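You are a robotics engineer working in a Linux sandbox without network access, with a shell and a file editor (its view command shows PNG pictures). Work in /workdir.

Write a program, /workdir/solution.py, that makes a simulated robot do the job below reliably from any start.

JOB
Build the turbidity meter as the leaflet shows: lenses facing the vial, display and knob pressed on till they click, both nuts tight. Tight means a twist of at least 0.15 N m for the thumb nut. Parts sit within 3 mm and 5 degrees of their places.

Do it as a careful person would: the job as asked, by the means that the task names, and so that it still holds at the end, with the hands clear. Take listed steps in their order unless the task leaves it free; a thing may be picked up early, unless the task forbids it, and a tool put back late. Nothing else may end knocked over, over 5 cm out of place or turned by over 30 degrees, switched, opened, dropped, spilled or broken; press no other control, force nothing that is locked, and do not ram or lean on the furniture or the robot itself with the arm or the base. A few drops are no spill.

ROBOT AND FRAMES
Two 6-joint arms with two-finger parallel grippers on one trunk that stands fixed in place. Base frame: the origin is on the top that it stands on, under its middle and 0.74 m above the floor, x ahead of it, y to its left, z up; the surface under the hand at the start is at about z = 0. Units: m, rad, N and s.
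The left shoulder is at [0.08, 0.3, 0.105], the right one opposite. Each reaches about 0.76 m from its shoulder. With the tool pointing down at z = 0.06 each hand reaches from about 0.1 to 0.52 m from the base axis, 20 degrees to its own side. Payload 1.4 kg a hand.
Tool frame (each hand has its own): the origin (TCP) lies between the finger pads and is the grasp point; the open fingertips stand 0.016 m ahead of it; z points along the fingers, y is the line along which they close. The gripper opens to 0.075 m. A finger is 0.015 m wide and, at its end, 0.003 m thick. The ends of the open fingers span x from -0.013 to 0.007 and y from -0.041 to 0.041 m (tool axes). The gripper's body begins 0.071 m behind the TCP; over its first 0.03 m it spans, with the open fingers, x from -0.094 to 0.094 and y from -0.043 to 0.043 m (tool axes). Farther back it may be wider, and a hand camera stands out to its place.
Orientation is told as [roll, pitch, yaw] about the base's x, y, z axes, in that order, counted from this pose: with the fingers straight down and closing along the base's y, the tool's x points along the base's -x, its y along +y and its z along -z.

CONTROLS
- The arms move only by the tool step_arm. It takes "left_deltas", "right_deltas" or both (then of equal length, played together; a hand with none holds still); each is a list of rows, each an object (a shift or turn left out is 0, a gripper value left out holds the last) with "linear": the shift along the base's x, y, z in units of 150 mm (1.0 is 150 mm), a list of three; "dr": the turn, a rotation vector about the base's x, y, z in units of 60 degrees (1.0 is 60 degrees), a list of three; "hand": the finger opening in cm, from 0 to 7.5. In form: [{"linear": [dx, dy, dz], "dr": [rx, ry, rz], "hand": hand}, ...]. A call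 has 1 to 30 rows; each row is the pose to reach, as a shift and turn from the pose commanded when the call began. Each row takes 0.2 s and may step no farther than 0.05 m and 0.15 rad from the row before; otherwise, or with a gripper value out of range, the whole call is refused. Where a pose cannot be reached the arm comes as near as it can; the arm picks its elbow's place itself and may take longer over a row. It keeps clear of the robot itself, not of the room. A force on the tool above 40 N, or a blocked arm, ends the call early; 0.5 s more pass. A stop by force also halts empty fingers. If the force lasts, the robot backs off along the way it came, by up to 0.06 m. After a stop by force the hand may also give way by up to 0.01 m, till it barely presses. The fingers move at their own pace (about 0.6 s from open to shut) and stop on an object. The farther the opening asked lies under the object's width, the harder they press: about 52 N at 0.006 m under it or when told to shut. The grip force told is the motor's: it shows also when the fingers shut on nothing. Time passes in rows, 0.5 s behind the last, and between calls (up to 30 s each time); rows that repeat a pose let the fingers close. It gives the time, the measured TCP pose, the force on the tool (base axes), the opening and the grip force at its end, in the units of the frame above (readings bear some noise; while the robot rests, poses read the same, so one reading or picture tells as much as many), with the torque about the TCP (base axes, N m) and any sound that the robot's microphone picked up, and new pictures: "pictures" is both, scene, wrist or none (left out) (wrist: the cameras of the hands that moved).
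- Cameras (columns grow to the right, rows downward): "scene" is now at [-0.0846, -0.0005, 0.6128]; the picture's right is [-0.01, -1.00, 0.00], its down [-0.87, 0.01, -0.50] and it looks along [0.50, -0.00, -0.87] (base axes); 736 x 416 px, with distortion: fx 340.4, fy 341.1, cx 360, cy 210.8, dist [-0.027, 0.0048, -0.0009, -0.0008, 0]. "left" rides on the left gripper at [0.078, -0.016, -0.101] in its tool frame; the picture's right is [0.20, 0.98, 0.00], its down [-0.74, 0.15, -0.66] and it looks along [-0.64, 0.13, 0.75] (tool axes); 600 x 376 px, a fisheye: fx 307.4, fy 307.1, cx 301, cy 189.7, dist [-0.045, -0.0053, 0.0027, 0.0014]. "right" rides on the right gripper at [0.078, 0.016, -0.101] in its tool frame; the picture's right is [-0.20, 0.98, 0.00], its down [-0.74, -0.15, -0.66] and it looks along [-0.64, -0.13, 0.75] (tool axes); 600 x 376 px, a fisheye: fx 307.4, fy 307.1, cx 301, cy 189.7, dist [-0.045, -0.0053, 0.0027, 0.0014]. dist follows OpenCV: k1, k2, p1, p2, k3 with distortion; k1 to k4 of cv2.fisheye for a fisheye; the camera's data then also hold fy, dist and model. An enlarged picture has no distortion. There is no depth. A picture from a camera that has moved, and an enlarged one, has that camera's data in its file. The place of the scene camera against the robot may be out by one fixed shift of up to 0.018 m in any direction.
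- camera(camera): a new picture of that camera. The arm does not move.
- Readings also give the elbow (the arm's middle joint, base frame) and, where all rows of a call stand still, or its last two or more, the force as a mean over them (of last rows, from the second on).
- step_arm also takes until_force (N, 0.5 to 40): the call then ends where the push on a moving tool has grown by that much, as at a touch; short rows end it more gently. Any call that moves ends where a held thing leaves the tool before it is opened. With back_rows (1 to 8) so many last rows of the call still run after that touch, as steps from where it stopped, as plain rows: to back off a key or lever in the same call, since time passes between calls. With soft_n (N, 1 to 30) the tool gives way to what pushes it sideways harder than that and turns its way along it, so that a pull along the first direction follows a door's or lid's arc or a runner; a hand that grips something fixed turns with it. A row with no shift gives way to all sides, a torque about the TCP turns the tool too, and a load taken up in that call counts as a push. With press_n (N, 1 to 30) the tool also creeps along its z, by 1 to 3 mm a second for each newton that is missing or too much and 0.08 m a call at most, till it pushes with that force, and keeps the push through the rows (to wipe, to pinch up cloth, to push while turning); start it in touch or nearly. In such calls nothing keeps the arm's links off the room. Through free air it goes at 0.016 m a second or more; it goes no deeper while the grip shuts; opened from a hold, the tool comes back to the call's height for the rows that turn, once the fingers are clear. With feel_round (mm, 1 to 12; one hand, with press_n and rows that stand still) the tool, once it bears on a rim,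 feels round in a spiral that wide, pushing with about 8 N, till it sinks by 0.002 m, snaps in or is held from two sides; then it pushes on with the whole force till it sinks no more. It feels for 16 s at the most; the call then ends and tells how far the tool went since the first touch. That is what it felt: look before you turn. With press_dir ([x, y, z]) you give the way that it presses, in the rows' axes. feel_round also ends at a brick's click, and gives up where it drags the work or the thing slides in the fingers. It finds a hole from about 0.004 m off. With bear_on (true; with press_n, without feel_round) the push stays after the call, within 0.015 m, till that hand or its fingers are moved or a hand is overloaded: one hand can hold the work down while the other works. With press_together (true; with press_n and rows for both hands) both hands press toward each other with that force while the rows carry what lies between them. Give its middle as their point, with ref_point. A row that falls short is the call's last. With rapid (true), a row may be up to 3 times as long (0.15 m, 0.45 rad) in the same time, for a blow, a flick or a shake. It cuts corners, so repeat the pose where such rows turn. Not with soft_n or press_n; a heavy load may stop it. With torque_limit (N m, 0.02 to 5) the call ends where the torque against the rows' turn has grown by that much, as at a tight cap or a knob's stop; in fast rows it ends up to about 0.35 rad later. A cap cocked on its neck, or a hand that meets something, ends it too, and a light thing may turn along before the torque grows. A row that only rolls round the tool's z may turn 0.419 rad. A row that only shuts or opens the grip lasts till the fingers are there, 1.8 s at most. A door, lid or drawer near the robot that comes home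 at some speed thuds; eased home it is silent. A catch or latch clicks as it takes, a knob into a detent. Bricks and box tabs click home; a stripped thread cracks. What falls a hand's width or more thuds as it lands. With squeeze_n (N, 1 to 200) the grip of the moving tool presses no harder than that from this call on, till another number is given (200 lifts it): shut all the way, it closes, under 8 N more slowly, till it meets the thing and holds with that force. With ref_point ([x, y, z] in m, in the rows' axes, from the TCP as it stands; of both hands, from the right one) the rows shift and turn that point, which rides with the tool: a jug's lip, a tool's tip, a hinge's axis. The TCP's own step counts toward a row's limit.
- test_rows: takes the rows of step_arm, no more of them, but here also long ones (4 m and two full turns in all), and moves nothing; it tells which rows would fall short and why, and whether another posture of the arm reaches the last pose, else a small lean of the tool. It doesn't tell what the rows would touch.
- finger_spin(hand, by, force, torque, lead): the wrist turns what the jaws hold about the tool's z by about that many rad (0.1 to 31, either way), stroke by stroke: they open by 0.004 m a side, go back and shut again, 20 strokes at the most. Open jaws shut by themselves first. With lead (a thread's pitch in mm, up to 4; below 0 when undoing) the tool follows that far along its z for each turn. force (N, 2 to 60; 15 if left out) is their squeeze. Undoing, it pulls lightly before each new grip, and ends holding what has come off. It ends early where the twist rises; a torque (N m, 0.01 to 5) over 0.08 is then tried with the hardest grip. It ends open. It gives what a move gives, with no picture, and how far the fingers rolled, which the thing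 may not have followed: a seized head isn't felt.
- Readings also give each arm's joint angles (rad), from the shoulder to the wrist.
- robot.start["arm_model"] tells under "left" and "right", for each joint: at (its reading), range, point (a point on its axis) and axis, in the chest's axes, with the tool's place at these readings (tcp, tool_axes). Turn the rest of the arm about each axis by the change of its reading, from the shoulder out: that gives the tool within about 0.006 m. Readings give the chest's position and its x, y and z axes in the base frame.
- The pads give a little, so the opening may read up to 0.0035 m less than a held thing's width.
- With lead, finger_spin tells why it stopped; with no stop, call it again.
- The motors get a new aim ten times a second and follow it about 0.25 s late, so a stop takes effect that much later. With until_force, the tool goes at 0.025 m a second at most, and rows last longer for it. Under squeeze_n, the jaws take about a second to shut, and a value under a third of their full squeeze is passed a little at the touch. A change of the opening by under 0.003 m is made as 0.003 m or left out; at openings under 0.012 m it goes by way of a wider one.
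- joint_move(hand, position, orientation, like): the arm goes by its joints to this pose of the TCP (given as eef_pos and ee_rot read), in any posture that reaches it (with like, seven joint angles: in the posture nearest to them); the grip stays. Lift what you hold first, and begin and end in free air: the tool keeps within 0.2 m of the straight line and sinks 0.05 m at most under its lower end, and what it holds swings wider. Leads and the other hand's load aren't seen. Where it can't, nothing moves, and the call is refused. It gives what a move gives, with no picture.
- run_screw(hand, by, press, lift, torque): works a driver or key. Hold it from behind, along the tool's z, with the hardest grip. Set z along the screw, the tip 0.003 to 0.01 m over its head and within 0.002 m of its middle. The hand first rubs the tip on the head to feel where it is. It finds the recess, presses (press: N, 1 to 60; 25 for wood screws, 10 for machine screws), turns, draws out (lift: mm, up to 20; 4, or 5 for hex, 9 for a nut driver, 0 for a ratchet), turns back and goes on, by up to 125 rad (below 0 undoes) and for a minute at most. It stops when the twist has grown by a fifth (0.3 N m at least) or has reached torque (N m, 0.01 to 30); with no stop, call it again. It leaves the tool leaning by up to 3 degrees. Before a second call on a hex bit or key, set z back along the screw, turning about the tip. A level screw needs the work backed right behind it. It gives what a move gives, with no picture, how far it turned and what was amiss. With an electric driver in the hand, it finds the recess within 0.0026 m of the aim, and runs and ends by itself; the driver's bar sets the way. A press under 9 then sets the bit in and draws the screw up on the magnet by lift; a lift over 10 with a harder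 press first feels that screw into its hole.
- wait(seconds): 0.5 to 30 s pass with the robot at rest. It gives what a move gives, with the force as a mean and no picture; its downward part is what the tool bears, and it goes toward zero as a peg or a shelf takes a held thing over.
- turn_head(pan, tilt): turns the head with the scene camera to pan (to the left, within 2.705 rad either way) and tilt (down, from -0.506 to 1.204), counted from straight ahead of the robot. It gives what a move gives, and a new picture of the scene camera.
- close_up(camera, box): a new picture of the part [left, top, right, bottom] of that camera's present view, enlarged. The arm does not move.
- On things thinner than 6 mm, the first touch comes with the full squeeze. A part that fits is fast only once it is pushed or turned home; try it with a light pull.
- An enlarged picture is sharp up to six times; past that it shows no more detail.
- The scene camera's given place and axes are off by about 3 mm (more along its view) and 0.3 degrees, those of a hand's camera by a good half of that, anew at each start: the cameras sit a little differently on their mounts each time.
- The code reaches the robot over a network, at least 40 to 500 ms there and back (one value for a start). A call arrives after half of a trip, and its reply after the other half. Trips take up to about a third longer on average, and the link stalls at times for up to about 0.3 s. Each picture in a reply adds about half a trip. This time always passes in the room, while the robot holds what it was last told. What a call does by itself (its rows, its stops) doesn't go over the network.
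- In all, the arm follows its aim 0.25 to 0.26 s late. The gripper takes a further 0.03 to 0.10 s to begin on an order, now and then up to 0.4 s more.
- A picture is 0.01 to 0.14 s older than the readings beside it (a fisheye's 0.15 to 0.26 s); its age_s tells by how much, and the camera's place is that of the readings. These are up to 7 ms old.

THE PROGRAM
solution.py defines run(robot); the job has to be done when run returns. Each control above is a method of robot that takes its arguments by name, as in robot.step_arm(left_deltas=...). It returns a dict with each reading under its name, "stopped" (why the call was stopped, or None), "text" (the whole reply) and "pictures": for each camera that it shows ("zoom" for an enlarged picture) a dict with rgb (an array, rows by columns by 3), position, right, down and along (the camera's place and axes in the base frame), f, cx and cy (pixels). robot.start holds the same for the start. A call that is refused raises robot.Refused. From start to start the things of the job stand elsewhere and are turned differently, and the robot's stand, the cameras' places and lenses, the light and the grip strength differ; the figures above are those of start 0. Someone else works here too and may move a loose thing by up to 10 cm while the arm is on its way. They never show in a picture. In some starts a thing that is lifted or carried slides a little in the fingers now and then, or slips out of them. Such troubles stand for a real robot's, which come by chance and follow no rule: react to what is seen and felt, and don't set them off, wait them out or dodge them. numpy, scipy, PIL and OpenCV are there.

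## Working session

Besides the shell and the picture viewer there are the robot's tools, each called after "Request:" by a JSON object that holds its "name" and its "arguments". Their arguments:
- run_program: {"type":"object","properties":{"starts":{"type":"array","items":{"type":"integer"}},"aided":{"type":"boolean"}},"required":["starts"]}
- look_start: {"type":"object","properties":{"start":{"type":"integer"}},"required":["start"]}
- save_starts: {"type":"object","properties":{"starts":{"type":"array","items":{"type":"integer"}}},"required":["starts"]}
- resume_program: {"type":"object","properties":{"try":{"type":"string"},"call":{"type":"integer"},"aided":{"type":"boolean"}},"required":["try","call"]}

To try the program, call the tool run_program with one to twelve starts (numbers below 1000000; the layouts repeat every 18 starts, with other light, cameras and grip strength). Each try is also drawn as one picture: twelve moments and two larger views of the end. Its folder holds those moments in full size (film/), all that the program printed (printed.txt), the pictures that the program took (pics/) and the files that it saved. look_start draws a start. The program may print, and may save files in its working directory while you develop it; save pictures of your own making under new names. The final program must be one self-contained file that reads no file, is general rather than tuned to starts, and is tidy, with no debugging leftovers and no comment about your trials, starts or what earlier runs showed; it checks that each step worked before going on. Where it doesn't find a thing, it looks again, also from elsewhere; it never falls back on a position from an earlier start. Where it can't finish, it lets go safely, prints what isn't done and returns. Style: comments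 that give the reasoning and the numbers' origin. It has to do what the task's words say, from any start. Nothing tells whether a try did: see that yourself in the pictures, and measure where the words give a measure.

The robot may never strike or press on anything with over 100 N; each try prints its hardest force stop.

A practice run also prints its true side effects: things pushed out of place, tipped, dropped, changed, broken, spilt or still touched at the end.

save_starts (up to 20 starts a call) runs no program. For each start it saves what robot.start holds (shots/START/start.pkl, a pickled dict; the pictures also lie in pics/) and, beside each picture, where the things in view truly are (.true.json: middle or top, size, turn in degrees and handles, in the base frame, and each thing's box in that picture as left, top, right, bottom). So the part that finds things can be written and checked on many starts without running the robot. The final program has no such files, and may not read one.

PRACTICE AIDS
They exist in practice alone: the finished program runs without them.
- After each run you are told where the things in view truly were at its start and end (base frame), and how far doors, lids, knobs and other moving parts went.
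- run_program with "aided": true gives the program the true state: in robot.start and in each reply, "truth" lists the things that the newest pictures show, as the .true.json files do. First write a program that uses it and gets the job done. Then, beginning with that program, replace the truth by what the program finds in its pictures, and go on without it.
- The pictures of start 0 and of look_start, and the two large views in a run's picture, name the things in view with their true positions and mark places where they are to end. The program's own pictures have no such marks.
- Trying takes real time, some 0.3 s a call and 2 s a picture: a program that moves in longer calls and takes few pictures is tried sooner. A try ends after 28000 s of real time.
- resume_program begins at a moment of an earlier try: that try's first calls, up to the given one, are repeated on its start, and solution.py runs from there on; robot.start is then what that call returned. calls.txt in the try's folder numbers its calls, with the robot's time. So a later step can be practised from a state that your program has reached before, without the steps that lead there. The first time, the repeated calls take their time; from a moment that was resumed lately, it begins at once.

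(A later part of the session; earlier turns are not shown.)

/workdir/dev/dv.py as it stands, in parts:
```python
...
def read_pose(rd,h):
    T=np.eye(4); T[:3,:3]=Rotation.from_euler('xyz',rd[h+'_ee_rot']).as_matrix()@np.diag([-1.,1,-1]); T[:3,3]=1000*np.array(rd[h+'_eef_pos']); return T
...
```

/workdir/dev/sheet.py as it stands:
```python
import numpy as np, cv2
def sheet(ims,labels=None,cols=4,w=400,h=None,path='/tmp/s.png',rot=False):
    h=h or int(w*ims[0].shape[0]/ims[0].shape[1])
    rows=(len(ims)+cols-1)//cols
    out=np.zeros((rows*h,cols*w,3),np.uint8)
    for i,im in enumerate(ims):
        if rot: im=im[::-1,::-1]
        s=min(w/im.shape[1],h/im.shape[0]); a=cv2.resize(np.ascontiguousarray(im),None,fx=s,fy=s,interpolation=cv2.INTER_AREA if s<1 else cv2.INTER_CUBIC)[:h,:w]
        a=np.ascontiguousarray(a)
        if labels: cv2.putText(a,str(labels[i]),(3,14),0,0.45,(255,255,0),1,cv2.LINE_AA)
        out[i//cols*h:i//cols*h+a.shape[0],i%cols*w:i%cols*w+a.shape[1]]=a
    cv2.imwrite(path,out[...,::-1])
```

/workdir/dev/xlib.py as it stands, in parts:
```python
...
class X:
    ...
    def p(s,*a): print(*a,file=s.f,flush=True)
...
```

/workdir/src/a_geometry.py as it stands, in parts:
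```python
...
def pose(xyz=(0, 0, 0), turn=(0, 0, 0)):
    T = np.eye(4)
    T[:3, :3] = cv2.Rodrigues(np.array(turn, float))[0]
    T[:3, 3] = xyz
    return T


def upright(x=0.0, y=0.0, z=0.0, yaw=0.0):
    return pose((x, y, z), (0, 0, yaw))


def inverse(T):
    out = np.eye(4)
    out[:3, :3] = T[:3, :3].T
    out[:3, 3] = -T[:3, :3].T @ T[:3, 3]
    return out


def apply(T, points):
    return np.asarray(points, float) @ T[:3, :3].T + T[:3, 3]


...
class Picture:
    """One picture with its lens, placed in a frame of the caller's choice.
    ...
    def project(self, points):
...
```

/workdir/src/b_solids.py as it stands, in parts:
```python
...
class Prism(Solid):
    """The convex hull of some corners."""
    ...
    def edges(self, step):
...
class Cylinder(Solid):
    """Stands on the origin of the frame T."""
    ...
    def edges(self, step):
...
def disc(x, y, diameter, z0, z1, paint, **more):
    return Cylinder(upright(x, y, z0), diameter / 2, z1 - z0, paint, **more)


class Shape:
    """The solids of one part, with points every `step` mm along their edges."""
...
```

```bash
cd /workdir; cat dev/xlib.py dev/dv.py dev/mfit.py
```

```text
import numpy as np, time, pickle, os
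from scipy.spatial.transform import Rotation as Rot
R0=np.diag([-1.,1.,-1.])
def rv(v): return Rot.from_rotvec(v).as_matrix()
def lg(R): return Rot.from_matrix(R).as_rotvec()
def toolR(rpy): return Rot.from_euler('xyz',rpy).as_matrix()@R0
def Rz(a): return rv([0,0,a])
def Ry(a): return rv([0,a,0])
def Rx(a): return rv([a,0,0])
def wrap(a): return (a+np.pi)%(2*np.pi)-np.pi
BASE={'left':np.array([0.06,0.3,0.105]),'right':np.array([0.06,-0.3,0.105])}
WOFF=np.array([-0.044,0,-0.1663])
L1=0.264; L2=np.hypot(0.245,0.06); A2=np.arctan2(0.06,0.245)
def fk(h,q):
    th,a,e,w,s,rho=q
    phi=a+e-np.pi/2; psi=phi+w-np.pi/2
    r=0.02+L1*np.sin(a)+L2*np.cos(phi-A2)-0.074*np.sin(psi)
    z=L1*np.cos(a)-L2*np.sin(phi-A2)-0.074*np.cos(psi)
    R=Rz(th)@Ry(psi)@Rx(s)@Rz(rho)@R0
    return BASE[h]+[r*np.cos(th),r*np.sin(th),z]-R@WOFF,R
def ik(h,p,R):
    W=p+R@WOFF-BASE[h]; th=np.arctan2(W[1],W[0])
    psi,s,rho=Rot.from_matrix(Rz(-th)@R@R0).as_euler('YXZ')
    r=np.hypot(W[0],W[1])-0.02+0.074*np.sin(psi); z=W[2]+0.074*np.cos(psi)
    d=np.hypot(r,z)
    if d>L1+L2: return None
    a=np.arctan2(r,z)-np.arccos((L1*L1+d*d-L2*L2)/(2*L1*d))
    phi=np.arctan2(L1*np.cos(a)-z,r-L1*np.sin(a))+A2
    return np.array([th,a,phi+np.pi/2-a,psi-phi+np.pi/2,s,rho])
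def okq(q): return q is not None and abs(q[3])<1.52 and abs(q[5])<2.03 and 0.3<q[2]<3.0 and -1.5<q[1]<2
class X:
    def __init__(s,robot):
        s.r=robot; s.last=robot.start; s.log=[]; s.f=open('log.txt','w')
    def p(s,*a): print(*a,file=s.f,flush=True)
    def pose(s,h): return np.array(s.last[h+'_eef_pos']),toolR(s.last[h+'_ee_rot'])
    def call(s,name,**k):
        r=getattr(s.r,name)(**k)
        if 'left_eef_pos' in r: s.last=r
        return r
    def rel(s,h,d,w=(0,0,0),hand=None,step=0.03,hold=0,**k):
        d=np.array(d,float); w=np.array(w,float)
        n=max(1,int(np.ceil(max(np.linalg.norm(d)/step,np.linalg.norm(w)/0.14))))
        rows=[{'linear':list(d*(i+1)/n/0.15),'dr':list(w*(i+1)/n/(np.pi/3))} for i in range(n)]
        if hand is not None:
            for x in rows: x['hand']=hand
        rows+= [rows[-1]]*hold
        return s.call('step_arm',**{h+'_deltas':rows},**k)
    def goto(s,h,p,R,it=1,**k):
        for i in range(it):
            p0,R1=s.pose(h)
            r=s.rel(h,np.array(p)-p0,lg(R@R1.T),**k)
        return r
    def jgo(s,h,p,R,**k):
        q1=ik(h,np.array(p),R)
        while True:
            p0,Ra=s.pose(h); q0=ik(h,p0,Ra)
            n=1
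            while True:
                P=[fk(h,q0+(q1-q0)*i/n) for i in range(n+1)]
                P=[(np.array([a[0],a[1],max(a[2],min(p0[2],p[2]))]),b) for a,b in P]
                if all(np.linalg.norm(P[i+1][0]-P[i][0])<0.045 and np.linalg.norm(lg(P[i+1][1]@P[i][1].T))<0.14 for i in range(n)): break
                n+=1
            rows=[{'linear':list((a-p0)/0.15),'dr':list(lg(b@Ra.T)/(np.pi/3))} for a,b in P[1:21]]
            r=s.call('step_arm',**{h+'_deltas':rows},**k)
            if n<=20 or r['stopped']: return r
    def show(s,h,tag=''):
        l=s.last
        s.p(tag,'t',l['t'],l[h+'_eef_pos'],l[h+'_ee_rot'],'F',l[h+'_wrist_force'],'T',l[h+'_ft_torque'],'w',l[h+'_gripper_width'],l[h+'_grasp_force'],l['stopped'])
    def save(s,tag,pic):
        s.log.append((tag,pic,{k:v for k,v in s.last.items() if k not in('pictures','arm_model')}))
    def dump(s): pickle.dump(s.log,open('log.pkl','wb'))
def project(c,P):
    Q=(np.atleast_2d(P)-c['position'])@np.array([c['right'],c['down'],c['along']]).T
    x=Q[:,:2]/Q[:,2:]; r=np.linalg.norm(x,axis=1,keepdims=True)+1e-12
    if c.get('model')=='fisheye':
        t=np.arctan(r); k=c['dist']; x=x/r*t*(1+k[0]*t**2+k[1]*t**4+k[2]*t**6+k[3]*t**8)
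    elif 'dist' in c:
        k=c['dist']; x=x*(1+k[0]*r**2+k[1]*r**4)
    return x*[c['f'],c.get('fy',c['f'])]+[c['cx'],c['cy']]
def boxfor(c,centre,rad):
    P=np.array(centre)+rad*np.array([c['right'],c['down'],-np.array(c['right']),-np.array(c['down'])])
    u=project(c,P); H,W=c['rgb'].shape[:2]
    return [int(max(0,u[:,0].min())),int(max(0,u[:,1].min())),int(min(W,u[:,0].max())),int(min(H,u[:,1].max()))]
"""Development helpers: loads src/* into this namespace."""
import sys, glob, pickle, json, time, os
sys.path.insert(0,'/workdir/dev')
for _f in sorted(glob.glob('/workdir/src/*.py')): exec(compile(open(_f).read(),_f,'exec'))
from sheet import sheet
np.set_printoptions(precision=2,suppress=True,linewidth=170)
def read_pose(rd,h):
    T=np.eye(4); T[:3,:3]=Rotation.from_euler('xyz',rd[h+'_ee_rot']).as_matrix()@np.diag([-1.,1,-1]); T[:3,3]=1000*np.array(rd[h+'_eef_pos']); return T
def overlay(pic,items,others=(),crop=True,up=1,gamma=0.75):
    im=(255*(pic.rgb/255.)**gamma).astype(np.uint8)
    if up!=1: im=cv2.resize(im,None,fx=up,fy=up,interpolation=cv2.INTER_CUBIC)
    P=[]
    for k,(shape,T) in enumerate(items):
        e=Edges(pic,shape,T,list(others)+[it for j,it in enumerate(items) if j!=k],pic.pixel_size(T[:3,3]),most=900)
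        if not len(e.points): continue
        e.noise=max(0.5,0.12/pic.pixel_size(T[:3,3])); e.trace(level_for(pic,T[:3,3],0.12),5); g,w,J=e.match(T,2*max(e.noise,0.5*e.scale))
        u=(e.pixels+0.5)*up-0.5; P.append(u)
        for p,ww in zip(u,w): cv2.circle(im,tuple((p*16).astype(int)),20,(0,255,0) if ww>0.4 else (255,0,0),-1,cv2.LINE_AA,4)
    if crop and P:
        P=np.vstack(P); a=np.maximum(P.min(0)-15,0).astype(int); b=(P.max(0)+15).astype(int); im=im[a[1]:b[1],a[0]:b[0]]
    return im
def render(pic,things,k=2):
    H,W=pic.rgb.shape[:2]; v,u=np.mgrid[0:H:k,0:W:k]
    rays=unit(np.c_[(np.c_[u.ravel(),v.ravel()]-pic.centre)/pic.f,np.ones(u.size)])@pic.T[:3,:3].T
    d,c=cast(things,pic.eye,rays); return np.clip(np.exp(c)-DARK,0,255).astype(np.uint8).reshape(*u.shape,3)
from dv import *
BLACK=((64,59,57),(44,38,33)); PIT=((18,16,14),)*2; WHITE=((250,234,215),(180,156,134))
RED=((215,70,58),(166,60,45)); GREEN=((73,150,85),(58,100,50)); BLUE=((64,110,180),(58,74,115))
GREY=((160,150,148),(100,92,88)); STEEL=((165,148,130),(110,102,90)); BRASS=((167,116,33),(150,95,30))
ORANGE=((245,126,46),(180,95,45)); GOLD=((235,190,65),)*2; PCB=((42,94,54),)*2; NAVY=((70,88,140),(62,64,92))
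def chassis(p):
    def rim(x,l,w,t,z,paint): return box(x,0,l+2*t,w+2*t,p['h'],z,paint,fillet=0.5,holes=[box(x,0,l,w,p['h'],z,paint)])
    return [box(0,0,204,60,0,p['h'],GREY,fillet=p['f']),
      rim(p['x1'],p['l1'],p['w1'],p['t1'],p['z1'],GREY),rim(p['x2'],p['l2'],p['w2'],p['t1'],p['z1'],GREY),
      rim(p['x3'],p['l3'],p['w3'],p['t3'],p['z3'],BLACK)]+[box(p['x3'],s*p['cy'],p['cl'],p['cw'],p['h'],p['h']+0.05,GOLD) for s in(1,-1)]+\
      [disc(s*p['sx'],0,p['sd'],p['h'],p['sh'],STEEL,fillet=1.5) for s in(1,-1)]+[box(p['lx'],-30,p['ll'],.1,p['la'],p['lb'],((40,36,34),)*2)]
def block(p):
    h=p['h']
    return [box(0,0,58,46,0,h,BLACK,fillet=p['f'],holes=[disc(0,p['wy'],p['wd'],3,h,PIT),box(-p['sx'],p['wy'],p['st'],p['sl'],3,h,PIT),box(p['sx'],p['wy'],p['st'],p['sl'],3,h,PIT),box(0,p['sy'],p['sl'],p['st'],3,h,PIT)]),
      box(-p['rx'],p['ry'],p['rl'],p['rw'],h,h+.05,RED),box(p['rx'],p['ry'],p['rl'],p['rw'],h,h+.05,((70,160,85),)*2),box(p['bx'],p['by'],p['bl'],p['bl'],h,h+.05,((70,120,210),)*2)]
def card(paint,lens):
  def f(p):
    h=p['h']; side=lambda d,k,c: Cylinder(pose((0,-p['t']/2,p['lz']),(np.pi/2,0,0)),d/2,k,c)
    return [box(0,0,20,p['t'],0,h,paint,fillet=p['f']),Prism([(x,y,z) for x,y in((-p['ax'],p['ay']),(p['ax'],p['ay']),(0,p['at'])) for z in(h,h+.05)],WHITE),
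      side(p['d1'],.05,((200,175,152),)*2),side(p['d2'],.1,(lens,)*2)]
  return f
def board(p):
    h=p['h']
    return [box(0,0,60,44,0,h,((215,200,178),(190,172,158)),fillet=p['f']),box(0,0,p['pl'],p['pw'],h,h+.05,PCB),box(p['hx'],p['hy'],p['hl'],p['hw'],h,p['hh'],BLACK,fillet=.5),
      box(p['sx'],p['sy'],p['bl'],p['bl'],h,p['bh'],(STEEL[0],(28,72,35)),fillet=.3),disc(p['sx'],p['sy'],p['d1'],p['bh'],p['h1'],STEEL),disc(p['sx'],p['sy'],p['d2'],p['h1'],p['h2'],STEEL,fillet=1),
      box(p['ax'],p['ay'],p['al'],p['aw'],h,p['ah'],BLACK),box(p['bx'],p['by'],p['cl'],p['cw'],h,p['ah'],BLACK),disc(p['kx'],p['ky'],p['kd'],h,p['kh'],NAVY)]
def battery(p): return [box(0,0,p['l'],42,0,p['h'],ORANGE,fillet=p['f'])]
def display(p):
    h=p['h']
    return [box(0,0,p['l0'],p['w0'],0,p['h0'],BLACK,fillet=.5),box(0,0,34,p['w'],p['h0'],h,NAVY,fillet=p['f']),box(0,p['sy'],p['sl'],p['sw'],h,h+.05,((191,196,150),)*2),box(0,p['yy'],p['yl'],p['yw'],h,h+.05,GOLD)]
def cover(p):
    h=p['h']; W=((40,32,22),)*2; I=(WHITE[1],(130,115,100))
    holes=lambda z,c:[disc(s*p['sx'],0,p['sd'],z,h,c) for s in(1,-1)]+[disc(p['kx'],0,p['kd'],z,h,c),box(p['wx'],0,p['wl'],p['ww'],z,h,c),disc(p['cx'],p['cy'],p['cd'],z,h,c)]
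    return [box(0,0,204,60,p['u'],h,WHITE,fillet=p['f'],holes=holes(p['u'],I)),box(0,0,204,60,0,p['u'],(W[0],WHITE[1]),fillet=p['f']),
      disc(p['cx'],p['cy'],p['co'],h,p['ch'],BLACK,fillet=.5,holes=[disc(p['cx'],p['cy'],p['ci'],h,p['ch'],(BLACK[1],)*2)]),box(0,-30,p['bl'],.1,p['b0'],p['b1'],NAVY)]
def nut(p): return [disc(0,0,p['d'],p['h0'],18,BRASS,fillet=p['f'],holes=[disc(0,0,p['hd'],p['h0'],18,((55,25,5),)*2)]),disc(0,0,15,0,6,BRASS,traced=False)]
def knob(p): return [disc(0,0,p['d'],0,17,BLACK,fillet=p['f']),disc(0,0,p['rd'],17,17.05,RED)]
def hood(p): return [disc(0,0,40,0,p['h'],BLACK,fillet=p['f'])]
def vial(p): return [disc(0,0,p['d'],0,p['h0'],((170,140,105),)*2),disc(0,0,p['cd'],p['h0'],62,((233,219,204),(212,186,162)),fillet=p['f'])]
CP=dict(h=33,t=8,f=1.2,ax=4,ay=2.3,at=-3.3,lz=23,d1=14,d2=8.5)
M={'meter chassis':(chassis,dict(lx=0,ll=100,la=1,lb=9,h=10,f=.8,x1=-48,l1=59,w1=47,t1=2,z1=14.5,x2=18,l2=61,w2=45,x3=68,l3=25,w3=43,t3=2,z3=17,cy=12,cl=8,cw=5,sx=91,sd=6,sh=64),3),
'optics block':(block,dict(h=19,f=.7,wy=-6,wd=26.5,sx=21,st=9.4,sl=21.4,sy=15,rx=21,ry=-20,rl=7.5,rw=4.3,bx=-16,by=15,bl=7.5),1.5),
'lamp card':(card(RED,(207,180,125)),CP,1.2),'beam sensor card':(card(GREEN,(80,64,48)),CP,1.2),'scatter sensor card':(card(BLUE,(80,64,48)),CP,1.2),
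'main board':(board,dict(h=7,f=.7,pl=58.5,pw=42.5,hx=-10,hy=0,hl=30,hw=14,hh=19.5,sx=19.5,sy=0,bl=13,bh=17.5,d1=9,h1=39,d2=6,h2=49,ax=-15,ay=14.5,al=10,aw=7,ah=9,bx=-14,by=-14.5,cl=16,cw=7,kx=18,ky=-14,kd=6,kh=14),1.5),
'battery pack':(battery,dict(l=24,h=22,f=1.5),1.5),
'display module':(display,dict(h=14,w=30,l0=33,w0=29,h0=8,f=.7,sy=3.7,sl=32,sw=20.5,yy=-11,yl=26.5,yw=4.3),1.5),
'meter cover':(cover,dict(h=39,u=36,f=1,sx=91,sd=7.6,kx=37.5,kd=11,wx=8,wl=35,ww=31,cx=-48,cy=-6,cd=27,co=33,ci=27,ch=46,bl=195,b0=24,b1=28),3),
'thumb nut':(nut,dict(d=23.5,h0=7,f=.4,hd=7),1),'reading knob':(knob,dict(d=18.5,f=.5,rd=12.5),1),'light hood':(hood,dict(h=34,f=1.5),1.5),'measuring vial':(vial,dict(d=24,h0=50,cd=24.8,f=.5),1.2)}
FIX={'meter chassis':('sh',),'main board':('h2',),'battery pack':('h',),'display module':('h',),'meter cover':('ch',),'light hood':('h',),'thumb nut':('d',),'measuring vial':('cd',),'optics block':('h',),'lamp card':('h',),'beam sensor card':('h',),'scatter sensor card':('h',)}
def data(name):
    out=[]
    for run in ('005_start3','005_start8','006_start3','007_start2','007_start5','007_start8','007_start13'):
        L=pickle.load(open(f'/workdir/runs/{run}/log.pkl','rb'))
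        TT=json.load(open(f'/workdir/shots/{run.split("start")[1]}/pics/000_scene.true.json'))['things']
        for tag,pic,rd in L:
            if tag[0]==name and tag[2]=='zoom':
                P=Picture(pic); c=[t for t in TT if t['name']==name]
                t=min(c,key=lambda t:norm(P.project(1000*np.array(t['centre']))-P.size/2))
                xy=1000*np.array(t['centre'][:2]); yaw=t['yaw']
                if name=='meter cover' and run=='005_start3': xy,yaw=(258,-253),50
                out.append((P,upright(*xy,0,yaw*DEG),tag[1]))
    return out
def fit(name,show=True,fixed=()):
    f,p,step=M[name]; p=dict(p); D=data(name); sh=Shape(f(p),step)
    cov=lambda c: spread(20,0.4 if c=='scene' else 4)
    Ts=[]
    for P,T,c in D:
        r=locate([P],sh,T,cov(c),reach=28,yaws=np.array([-3,0,3])*DEG); Ts.append(r)
    good=[i for i,r in enumerate(Ts) if r.quality>0.6*max(x.quality for x in Ts) ]
    Ts=[r.T for r in Ts]; keys=[k for k in p if k not in fixed]; p0=np.array([p[k] for k in keys],float)
    for it,(grain,wd) in enumerate([(.5,4),(.5,3),(.25,4),(.25,3),(.25,3),(.12,3),(.12,2.5),(.12,2),(.12,2),(.12,2)]):
        sh=Shape(f(p),step); alts=[]
        for k in keys:
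            for e in (0.01,-0.01):
                s2=Shape(f({**p,k:p[k]+e}),step)
                if s2.samples.shape==sh.samples.shape and np.abs(s2.samples-sh.samples).max()<0.1: break
            else: s2=sh
            alts.append((s2,e))
        n=len(keys); H=np.zeros((n+6*len(good),)*2); b=np.zeros(len(H)); Q=[]
        for j,i in enumerate(good):
            P,T0,c=D[i]; T=Ts[i]; mid=apply(T,sh.middle); lv=level_for(P,mid,grain); size=P.pixel_size(mid)
            e=Edges(P,sh,T,[],size*2**lv,most=700); e.trace(lv,5); noise=max(.5*e.scale,.12/size)
            g,w,J=e.match(T,wd*noise); eye=apply(inverse(T),P.eye); Q.append(w.mean())
            Jp=np.stack([((s2.edges_from(eye)[1][e.index]-e.points)@T[:3,:3].T*J[:,:3]).sum(1)/ee for s2,ee in alts],1)
            A=np.zeros((len(g),len(H))); A[:,:n]=Jp; sl=slice(n+6*j,n+6*j+6); A[:,sl]=J; w=w/noise**2*0.3
            H+=A.T@(A*w[:,None]); b+=A.T@(w*g); B=np.linalg.inv(cov(c)); H[sl,sl]+=B; b[sl]+=B@difference(T0,T)
        H[:n,:n]+=np.eye(n)/1.0; b[:n]+=(p0-np.array([p[k] for k in keys]))/1.0*0.3
        d=np.linalg.solve(H,b)
        for k,x in zip(keys,d): p[k]=max(p[k]+x,0.0) if k=='f' else p[k]+x
        for j,i in enumerate(good): Ts[i]=changed(Ts[i],d[n+6*j:n+6*j+6])
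    sd=np.sqrt(np.diag(np.linalg.inv(H)))
    print(name,len(good),'/',len(D),'q',np.mean(Q).round(2)); print('   ',', '.join(f'{k}={p[k]:.2f}'+('?' if s>0.2 else '') for k,s in zip(keys,sd)))
    sh=Shape(f(p),step)
    return [overlay(D[i][0],[(sh,Ts[i])])[::-1,::-1] for i in good],p,[(D[i],Ts[i]) for i in good]
if __name__=='__main__':
    ims=[]; out={}
    for name in M:
        if len(sys.argv)>1 and not any(a in name for a in sys.argv[1:]): continue
        t=time.time(); im,p,poses=fit(name,fixed=FIX.get(name,())); ims+=im[:1]+im[2:3] if len(sys.argv)==1 else im[-3:]; out[name]=(p,poses)
    pickle.dump(out,open('/tmp/mfit.pkl','wb'))
    sheet(ims,cols=6,w=270,h=270)
```

```bash
cd /workdir; cat solution.py | sed -n '84,200p'; cat dev/sheet.py; ls runs/006_start3 runs/007_start2 | head -40; ls pics; ls start0/pics
```

```text
def run(robot):
    x=X(robot); rng=np.random.default_rng(0)
    r=x.call('turn_head',pan=0,tilt=1.0); T=r['truth']
    home={h:x.pose(h) for h in BASE}
    for h,sg in (('left',1),('right',-1)):
        n=0
        while n<26:
            p=np.array([rng.uniform(.12,.44),sg*rng.uniform(-.12,.3),rng.uniform(0.095,0.13)])
            th=np.arctan2(*(p-BASE[h])[1::-1]); R=Rz(th+rng.uniform(-2,2))@Ry(rng.normal()*0.05)@R0
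            if not okq(ik(h,p,R)) or np.hypot(*p[:2])<0.17 or np.hypot(*(p-BASE[h])[:2])<0.17: continue
            n+=1
            x.jgo(h,p,R); r=x.rel(h,[0,0,0],pictures='wrist'); x.save(('cal',h,'full',n),r['pictures'][h])
            if n%4==0:
                for d in ([0.004,0,0],[-0.004,0,0],[0,0.004,0],[0,-0.004,0]):
                    x.rel(h,d); r=x.call('camera',camera=h); x.save(('small',h,'full',n),r['pictures'][h])
        x.jgo(h,*home[h])
    r=x.call('turn_head',pan=0,tilt=1.0); T=r['truth']
    for h in BASE:
        for t in T:
            c=np.array(t['centre'])
            if t['name'] not in ('meter chassis','main board','meter cover','thumb nut','display module','measuring vial','reading knob') or (c[1]>0)!=(h=='left'): continue
            for off in ((-0.08,0.08) if t['size'][0]>0.1 else (0,)):
              cc=c+Rz(np.radians(t['yaw']))@[off,0,0]
              th=np.arctan2(*(cc-BASE[h])[1::-1])
              for rho in (-0.5,0.5):
                R=Rz(th+rho)@Ry(-0.65)@R0
                p=cc-Rz(th+rho)@[0.085,0,0]; p[2]=0.045
                up=p+[0,0,0.08]
                if not okq(ik(h,p,R)) or not okq(ik(h,up,R)): continue
                if any(np.hypot(*(np.array(o['centre'])-p)[:2])<0.06+max(o['size'][:2])/2*0.5 and o['size'][2]>0.025 for o in T if 'leaflet' not in o['name']): p[2]=0.085
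                x.jgo(h,up,R); x.goto(h,p,R)
                r=x.call('camera',camera=h); pic=r['pictures'][h]; x.save((t['name'],h,'full',rho),pic)
                r=x.call('close_up',camera=h,box=boxfor(pic,cc,min(0.04,np.linalg.norm(t['size'])/2)+0.015))
                x.save((t['name'],h,'zoom',rho),r['pictures']['zoom'])
                x.goto(h,up,R)
        x.jgo(h,*home[h])
    x.dump()
import numpy as np, cv2
def sheet(ims,labels=None,cols=4,w=400,h=None,path='/tmp/s.png',rot=False):
    h=h or int(w*ims[0].shape[0]/ims[0].shape[1])
    rows=(len(ims)+cols-1)//cols
    out=np.zeros((rows*h,cols*w,3),np.uint8)
    for i,im in enumerate(ims):
        if rot: im=im[::-1,::-1]
        s=min(w/im.shape[1],h/im.shape[0]); a=cv2.resize(np.ascontiguousarray(im),None,fx=s,fy=s,interpolation=cv2.INTER_AREA if s<1 else cv2.INTER_CUBIC)[:h,:w]
        a=np.ascontiguousarray(a)
        if labels: cv2.putText(a,str(labels[i]),(3,14),0,0.45,(255,255,0),1,cv2.LINE_AA)
        out[i//cols*h:i//cols*h+a.shape[0],i%cols*w:i%cols*w+a.shape[1]]=a
    cv2.imwrite(path,out[...,::-1])
runs/006_start3:
calls.txt
film
film.png
log.pkl
log.txt
pics
printed.txt
solution.py

runs/007_start2:
calls.txt
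film
film.png
log.pkl
log.txt
pics
printed.txt
solution.py
000_left.json
000_left.png
000_right.json
000_right.png
000_scene.json
000_scene.png
```

View /workdir/start0/pics/000_scene.png

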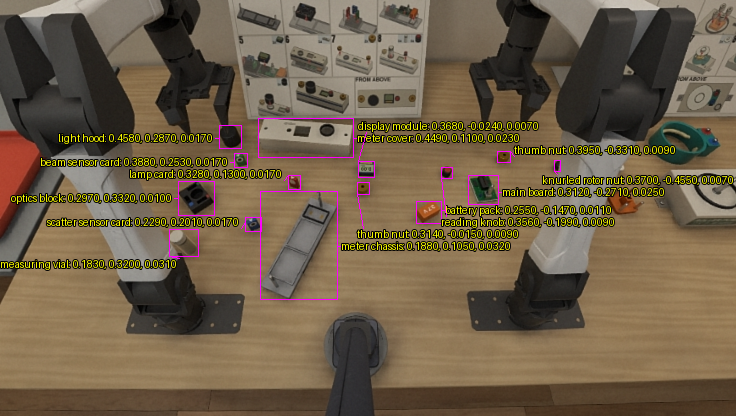

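```bash
cd /workdir; cat > src/c_parts.py <<'EOF'


# ----------------------------------------------------------------------------
# The meter's parts, measured in close-ups. Each stands on its origin, with its
# axes as they lie in the finished meter (front: -y).
# ----------------------------------------------------------------------------

BLACK = ((64, 59, 57), (44, 38, 33))
PIT = ((18, 16, 14),) * 2
WHITE = ((250, 234, 215), (180, 156, 134))
RED = ((215, 70, 58), (166, 60, 45))
GREEN = ((73, 150, 85), (58, 100, 50))
BLUE = ((64, 110, 180), (58, 74, 115))
GREY = ((160, 150, 148), (100, 92, 88))
STEEL = ((165, 148, 130), (110, 102, 90))
BRASS = ((167, 116, 33), (150, 95, 30))
ORANGE = ((245, 126, 46), (180, 95, 45))
GOLD = ((235, 190, 65),) * 2
NAVY = ((70, 88, 140), (62, 64, 92))


def mark(x, y, length, width, z, paint):
    return box(x, y, length, width, z, z + 0.05, paint)


def chassis_solids():
    def rim(x, length, width, wall, top, paint):
        return box(x, 0, length + 2 * wall, width + 2 * wall, 12, top, paint, fillet=0.5,
                   holes=[box(x, 0, length, width, 12, top, paint)])
    return [box(0, 0, 204, 60, 0, 12, GREY, fillet=1.0), box(0, -30, 100, 0.1, 2, 11, (BLACK[1],) * 2),
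            rim(-48, 59, 47, 2, 16.5, GREY), rim(18, 61, 45, 2, 16.5, GREY),
            rim(68, 25.2, 43.2, 1.8, 19.2, BLACK),
            *(mark(68, y, 8, 5, 12, GOLD) for y in (-12, 12)),
            *(disc(x, 0, 6, 12, 64, STEEL, fillet=1.2) for x in (-91, 91))]


def block_solids():
    holes = [disc(0, -6, 26.6, 3, 19, PIT), box(0, 15.03, 21.15, 9.1, 3, 19, PIT),
             *(box(x, -6, 9.1, 21.15, 3, 19, PIT) for x in (-21.07, 21.07))]
    return [box(0, 0, 58, 46, 0, 19, BLACK, fillet=0.55, holes=holes),
            mark(-21.07, -19.9, 7.33, 4.12, 19, RED), mark(21.07, -19.9, 7.33, 4.12, 19, GREEN),
            mark(-15.65, 15.02, 7.23, 7.23, 19, BLUE)]


def card_solids(paint, glass):
    face = pose((0, -4.05, 22.9), (np.pi / 2, 0, 0))
    arrow = [(x, y, z) for x, y in ((-4.1, 2.27), (4.1, 2.27), (0, -3.33)) for z in (33, 33.05)]
    return [box(0, 0, 20, 8.1, 0, 33, paint, fillet=1.55), Prism(arrow, WHITE),
            Cylinder(face, 7.03, 0.05, ((200, 175, 152),) * 2), Cylinder(face, 4.2, 0.1, (glass,) * 2)]


def board_solids():
    return [box(0, 0, 60, 44, 0, 7, ((215, 200, 178), (190, 172, 158)), fillet=0.7),
            mark(0, 0, 58.5, 42.5, 7, ((42, 94, 54),) * 2),
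            box(-10, 0, 30, 14, 7, 19.7, BLACK, fillet=0.5),
            box(19.5, 0, 13, 13, 7, 17.5, (STEEL[0], (28, 72, 35)), fillet=0.3),
            disc(19.5, 0, 9.1, 17.5, 39.5, STEEL), disc(19.5, 0, 6, 39.5, 49, STEEL, fillet=1.0),
            box(-15, 14.5, 9.8, 6.9, 7, 9.5, BLACK), box(-14, -14.5, 15.8, 6.8, 7, 9.5, BLACK),
            disc(18, -14, 6, 7, 14.6, NAVY)]


def display_solids():
    return [box(0, 0, 33.8, 29.8, 0, 6.8, BLACK, fillet=0.5), box(0, 0, 34, 30, 6.8, 14, NAVY, fillet=0.95),
            mark(0, 3.48, 31.1, 20.1, 14, ((191, 196, 150),) * 2), mark(0, -11.05, 26.15, 4.17, 14, GOLD)]


def cover_solids():
    cut = (WHITE[1], (130, 115, 100))
    holes = [disc(-91, 0, 7.7, 36, 39, cut), disc(91, 0, 7.7, 36, 39, cut), disc(37.5, 0, 11.15, 36, 39, cut),
             box(8, 0, 35, 31, 36, 39, cut), disc(-48, -6, 26.7, 36, 39, cut)]
    return [box(0, 0, 204, 60, 36, 39, WHITE, fillet=1.0, holes=holes),
            box(0, 0, 204, 60, 0, 36, ((40, 32, 22), WHITE[1]), fillet=1.0),
            disc(-48, -6, 33, 39, 46, BLACK, fillet=0.5, holes=[disc(-48, -6, 27.5, 39, 46, (BLACK[1],) * 2)]),
            box(0, -30, 198, 0.1, 24, 30, NAVY)]


def nut_solids():
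    return [disc(0, 0, 23.5, 7.8, 18, BRASS, fillet=0.4, holes=[disc(0, 0, 6.6, 7.8, 18, ((55, 27, 2),) * 2)]),
            disc(0, 0, 15, 0, 7.8, BRASS, traced=False)]


SHAPES = {
    'chassis': Shape(chassis_solids(), 3),
    'block': Shape(block_solids(), 1.5),
    'lamp': Shape(card_solids(RED, (207, 180, 125)), 1.2),
    'beam': Shape(card_solids(GREEN, (80, 64, 48)), 1.2),
    'scatter': Shape(card_solids(BLUE, (80, 64, 48)), 1.2),
    'board': Shape(board_solids(), 1.5),
    'battery': Shape([box(0, 0, 24, 42, 0, 22, ORANGE, fillet=1.4)], 1.5),
    'display': Shape(display_solids(), 1.5),
    'cover': Shape(cover_solids(), 3),
    'nut': Shape(nut_solids(), 1),
    'knob': Shape([disc(0, 0, 18.5, 0, 17, BLACK, fillet=1.6), disc(0, 0, 12.6, 17, 17.05, RED)], 1),
    'vial': Shape([disc(0, 0, 24.2, 0, 51, ((164, 135, 101),) * 2),
                   disc(0, 0, 24.8, 51, 62, ((233, 219, 204), (212, 186, 162)), fillet=0.7)], 1.2),
    'hood': Shape([disc(0, 0, 40, 0, 34, BLACK, fillet=1.5)], 1.5),
}
EOF
cat >> dev/dv.py <<'EOF'
KIND={'meter chassis':'chassis','optics block':'block','lamp card':'lamp','beam sensor card':'beam','scatter sensor card':'scatter','main board':'board','battery pack':'battery','display module':'display','meter cover':'cover','thumb nut':'nut','reading knob':'knob','measuring vial':'vial','light hood':'hood'}
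def truth_of(start):
    TT=json.load(open(f'/workdir/shots/{start%18}/pics/000_scene.true.json'))['things']
    return [(KIND[t['name']],upright(1000*t['centre'][0],1000*t['centre'][1],0,t['yaw']*DEG)) for t in TT if t['name'] in KIND]
EOF
cat > /tmp/t1.py <<'EOF'
import sys; sys.path.insert(0,'/workdir/dev')
from dv import *
L=pickle.load(open('/workdir/runs/006_start3/log.pkl','rb'))
print([t for t,_,_ in L if t[0]=='fingers'])
ims=[p['rgb'] for t,p,_ in L if t[0]=='fingers']
lab=[t for t,p,_ in L if t[0]=='fingers']
sheet([(255*(i/255.)**0.6).astype(np.uint8) for i in ims],lab,cols=3,w=520,rot=True)
for s in (2,5,8,13): print(s,len(truth_of(s)))
EOF
python3 /tmp/t1.py
```

```text
[('fingers', 'left', 'full', 7.5), ('fingers', 'left', 'full', 6), ('fingers', 'left', 'full', 4.5), ('fingers', 'left', 'full', 3), ('fingers', 'left', 'full', 2), ('fingers', 'left', 'full', 0.8), ('fingers', 'left', 'full', 0), ('fingers', 'right', 'full', 7.5), ('fingers', 'right', 'full', 6), ('fingers', 'right', 'full', 4.5), ('fingers', 'right', 'full', 3), ('fingers', 'right', 'full', 2), ('fingers', 'right', 'full', 0.8), ('fingers', 'right', 'full', 0)]
2 14
5 14
8 14
13 14
```

View /tmp/s.png

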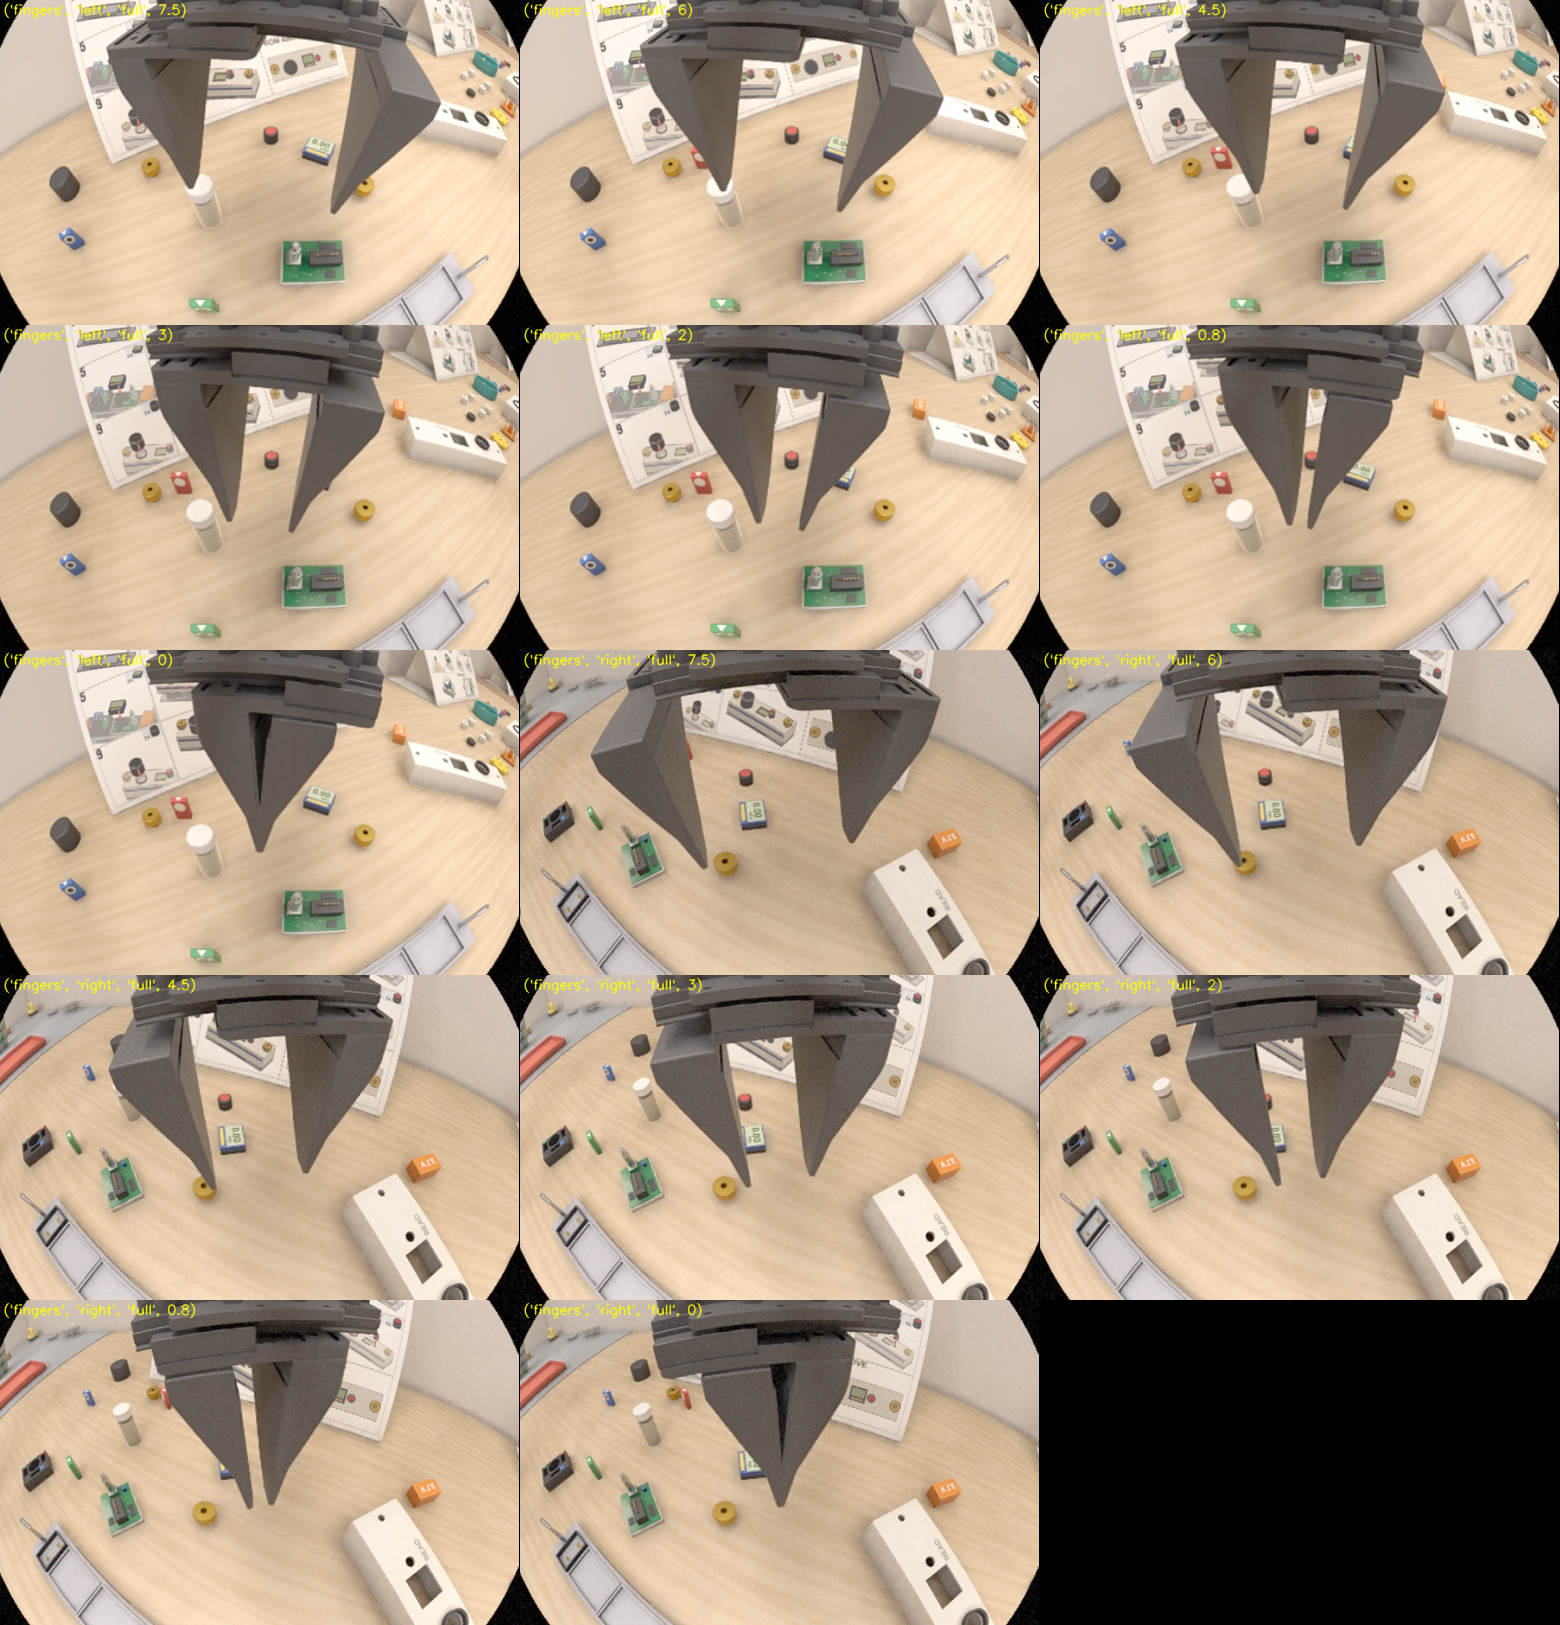

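```bash
cd /workdir; cat > dev/ffit.py <<'EOF'
from dv import *
FP=((62,52,48),(62,52,48))
def finger(p,s):
    sec=lambda z,xf,xb,yf,yb:[(xf,0,z),(xb,0,z),(xf,s*yf,z),(xb,s*yb,z)]
    A=sec(16,p['xf0'],p['xb0'],p['t0'],p['t0']); B=sec(p['z1'],p['xf1'],p['xb1'],p['t1'],p['tb1']); C=sec(p['z2'],p['xf2'],p['xb2'],p['t2'],p['tb2'])
    return [Prism(A+B,FP),Prism(B+C,FP)]
P0=dict(xf0=7.5,xb0=-7,t0=3,z1=-12,xf1=7.5,xb1=-31,t1=8.6,tb1=4,z2=-46,xf2=7.5,xb2=-65,t2=23,tb2=6)
def load():
    L=pickle.load(open('/workdir/runs/006_start3/log.pkl','rb')); D=[]
    for t,p,rd in L:
        if t[0]=='fingers':
            h=t[1]; D.append((h,Picture(p,inverse(read_pose(rd,h))),1000*rd[h+'_gripper_width']))
    return D
def draw(pic,solids,T,im,up,col=(0,255,0)):
    for s in solids:
        for e in s.edges(0.5):
            u=(pic.project(apply(T,e[0]))+.5)*up-.5
            cv2.polylines(im,[(u*16).astype(np.int32)],False,col,1,cv2.LINE_AA,4)
if __name__=='__main__':
    ims=[]
    for h,pic,w in load()[0:14:3]:
        up=3; im=cv2.resize((255*(pic.rgb/255.)**.6).astype(np.uint8),None,fx=up,fy=up,interpolation=cv2.INTER_CUBIC)
        for s in (1,-1): draw(pic,finger(P0,s),upright(0,s*w/2),im,up)
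        ims.append(im[100*up:,100*up:500*up]); print(h,w,pic.eye)
    sheet(ims[:4],cols=2,w=800,rot=True)
EOF
cd dev; python3 ffit.py
```

```text
left 75.0 [  78.49  -16.61 -101.95]
left 30.0 [  78.59  -16.56 -101.82]
left 0.0 [  78.44  -16.57 -101.92]
right 45.0 [  78.29   16.77 -100.94]
right 8.0 [  78.29   16.77 -100.94]
```

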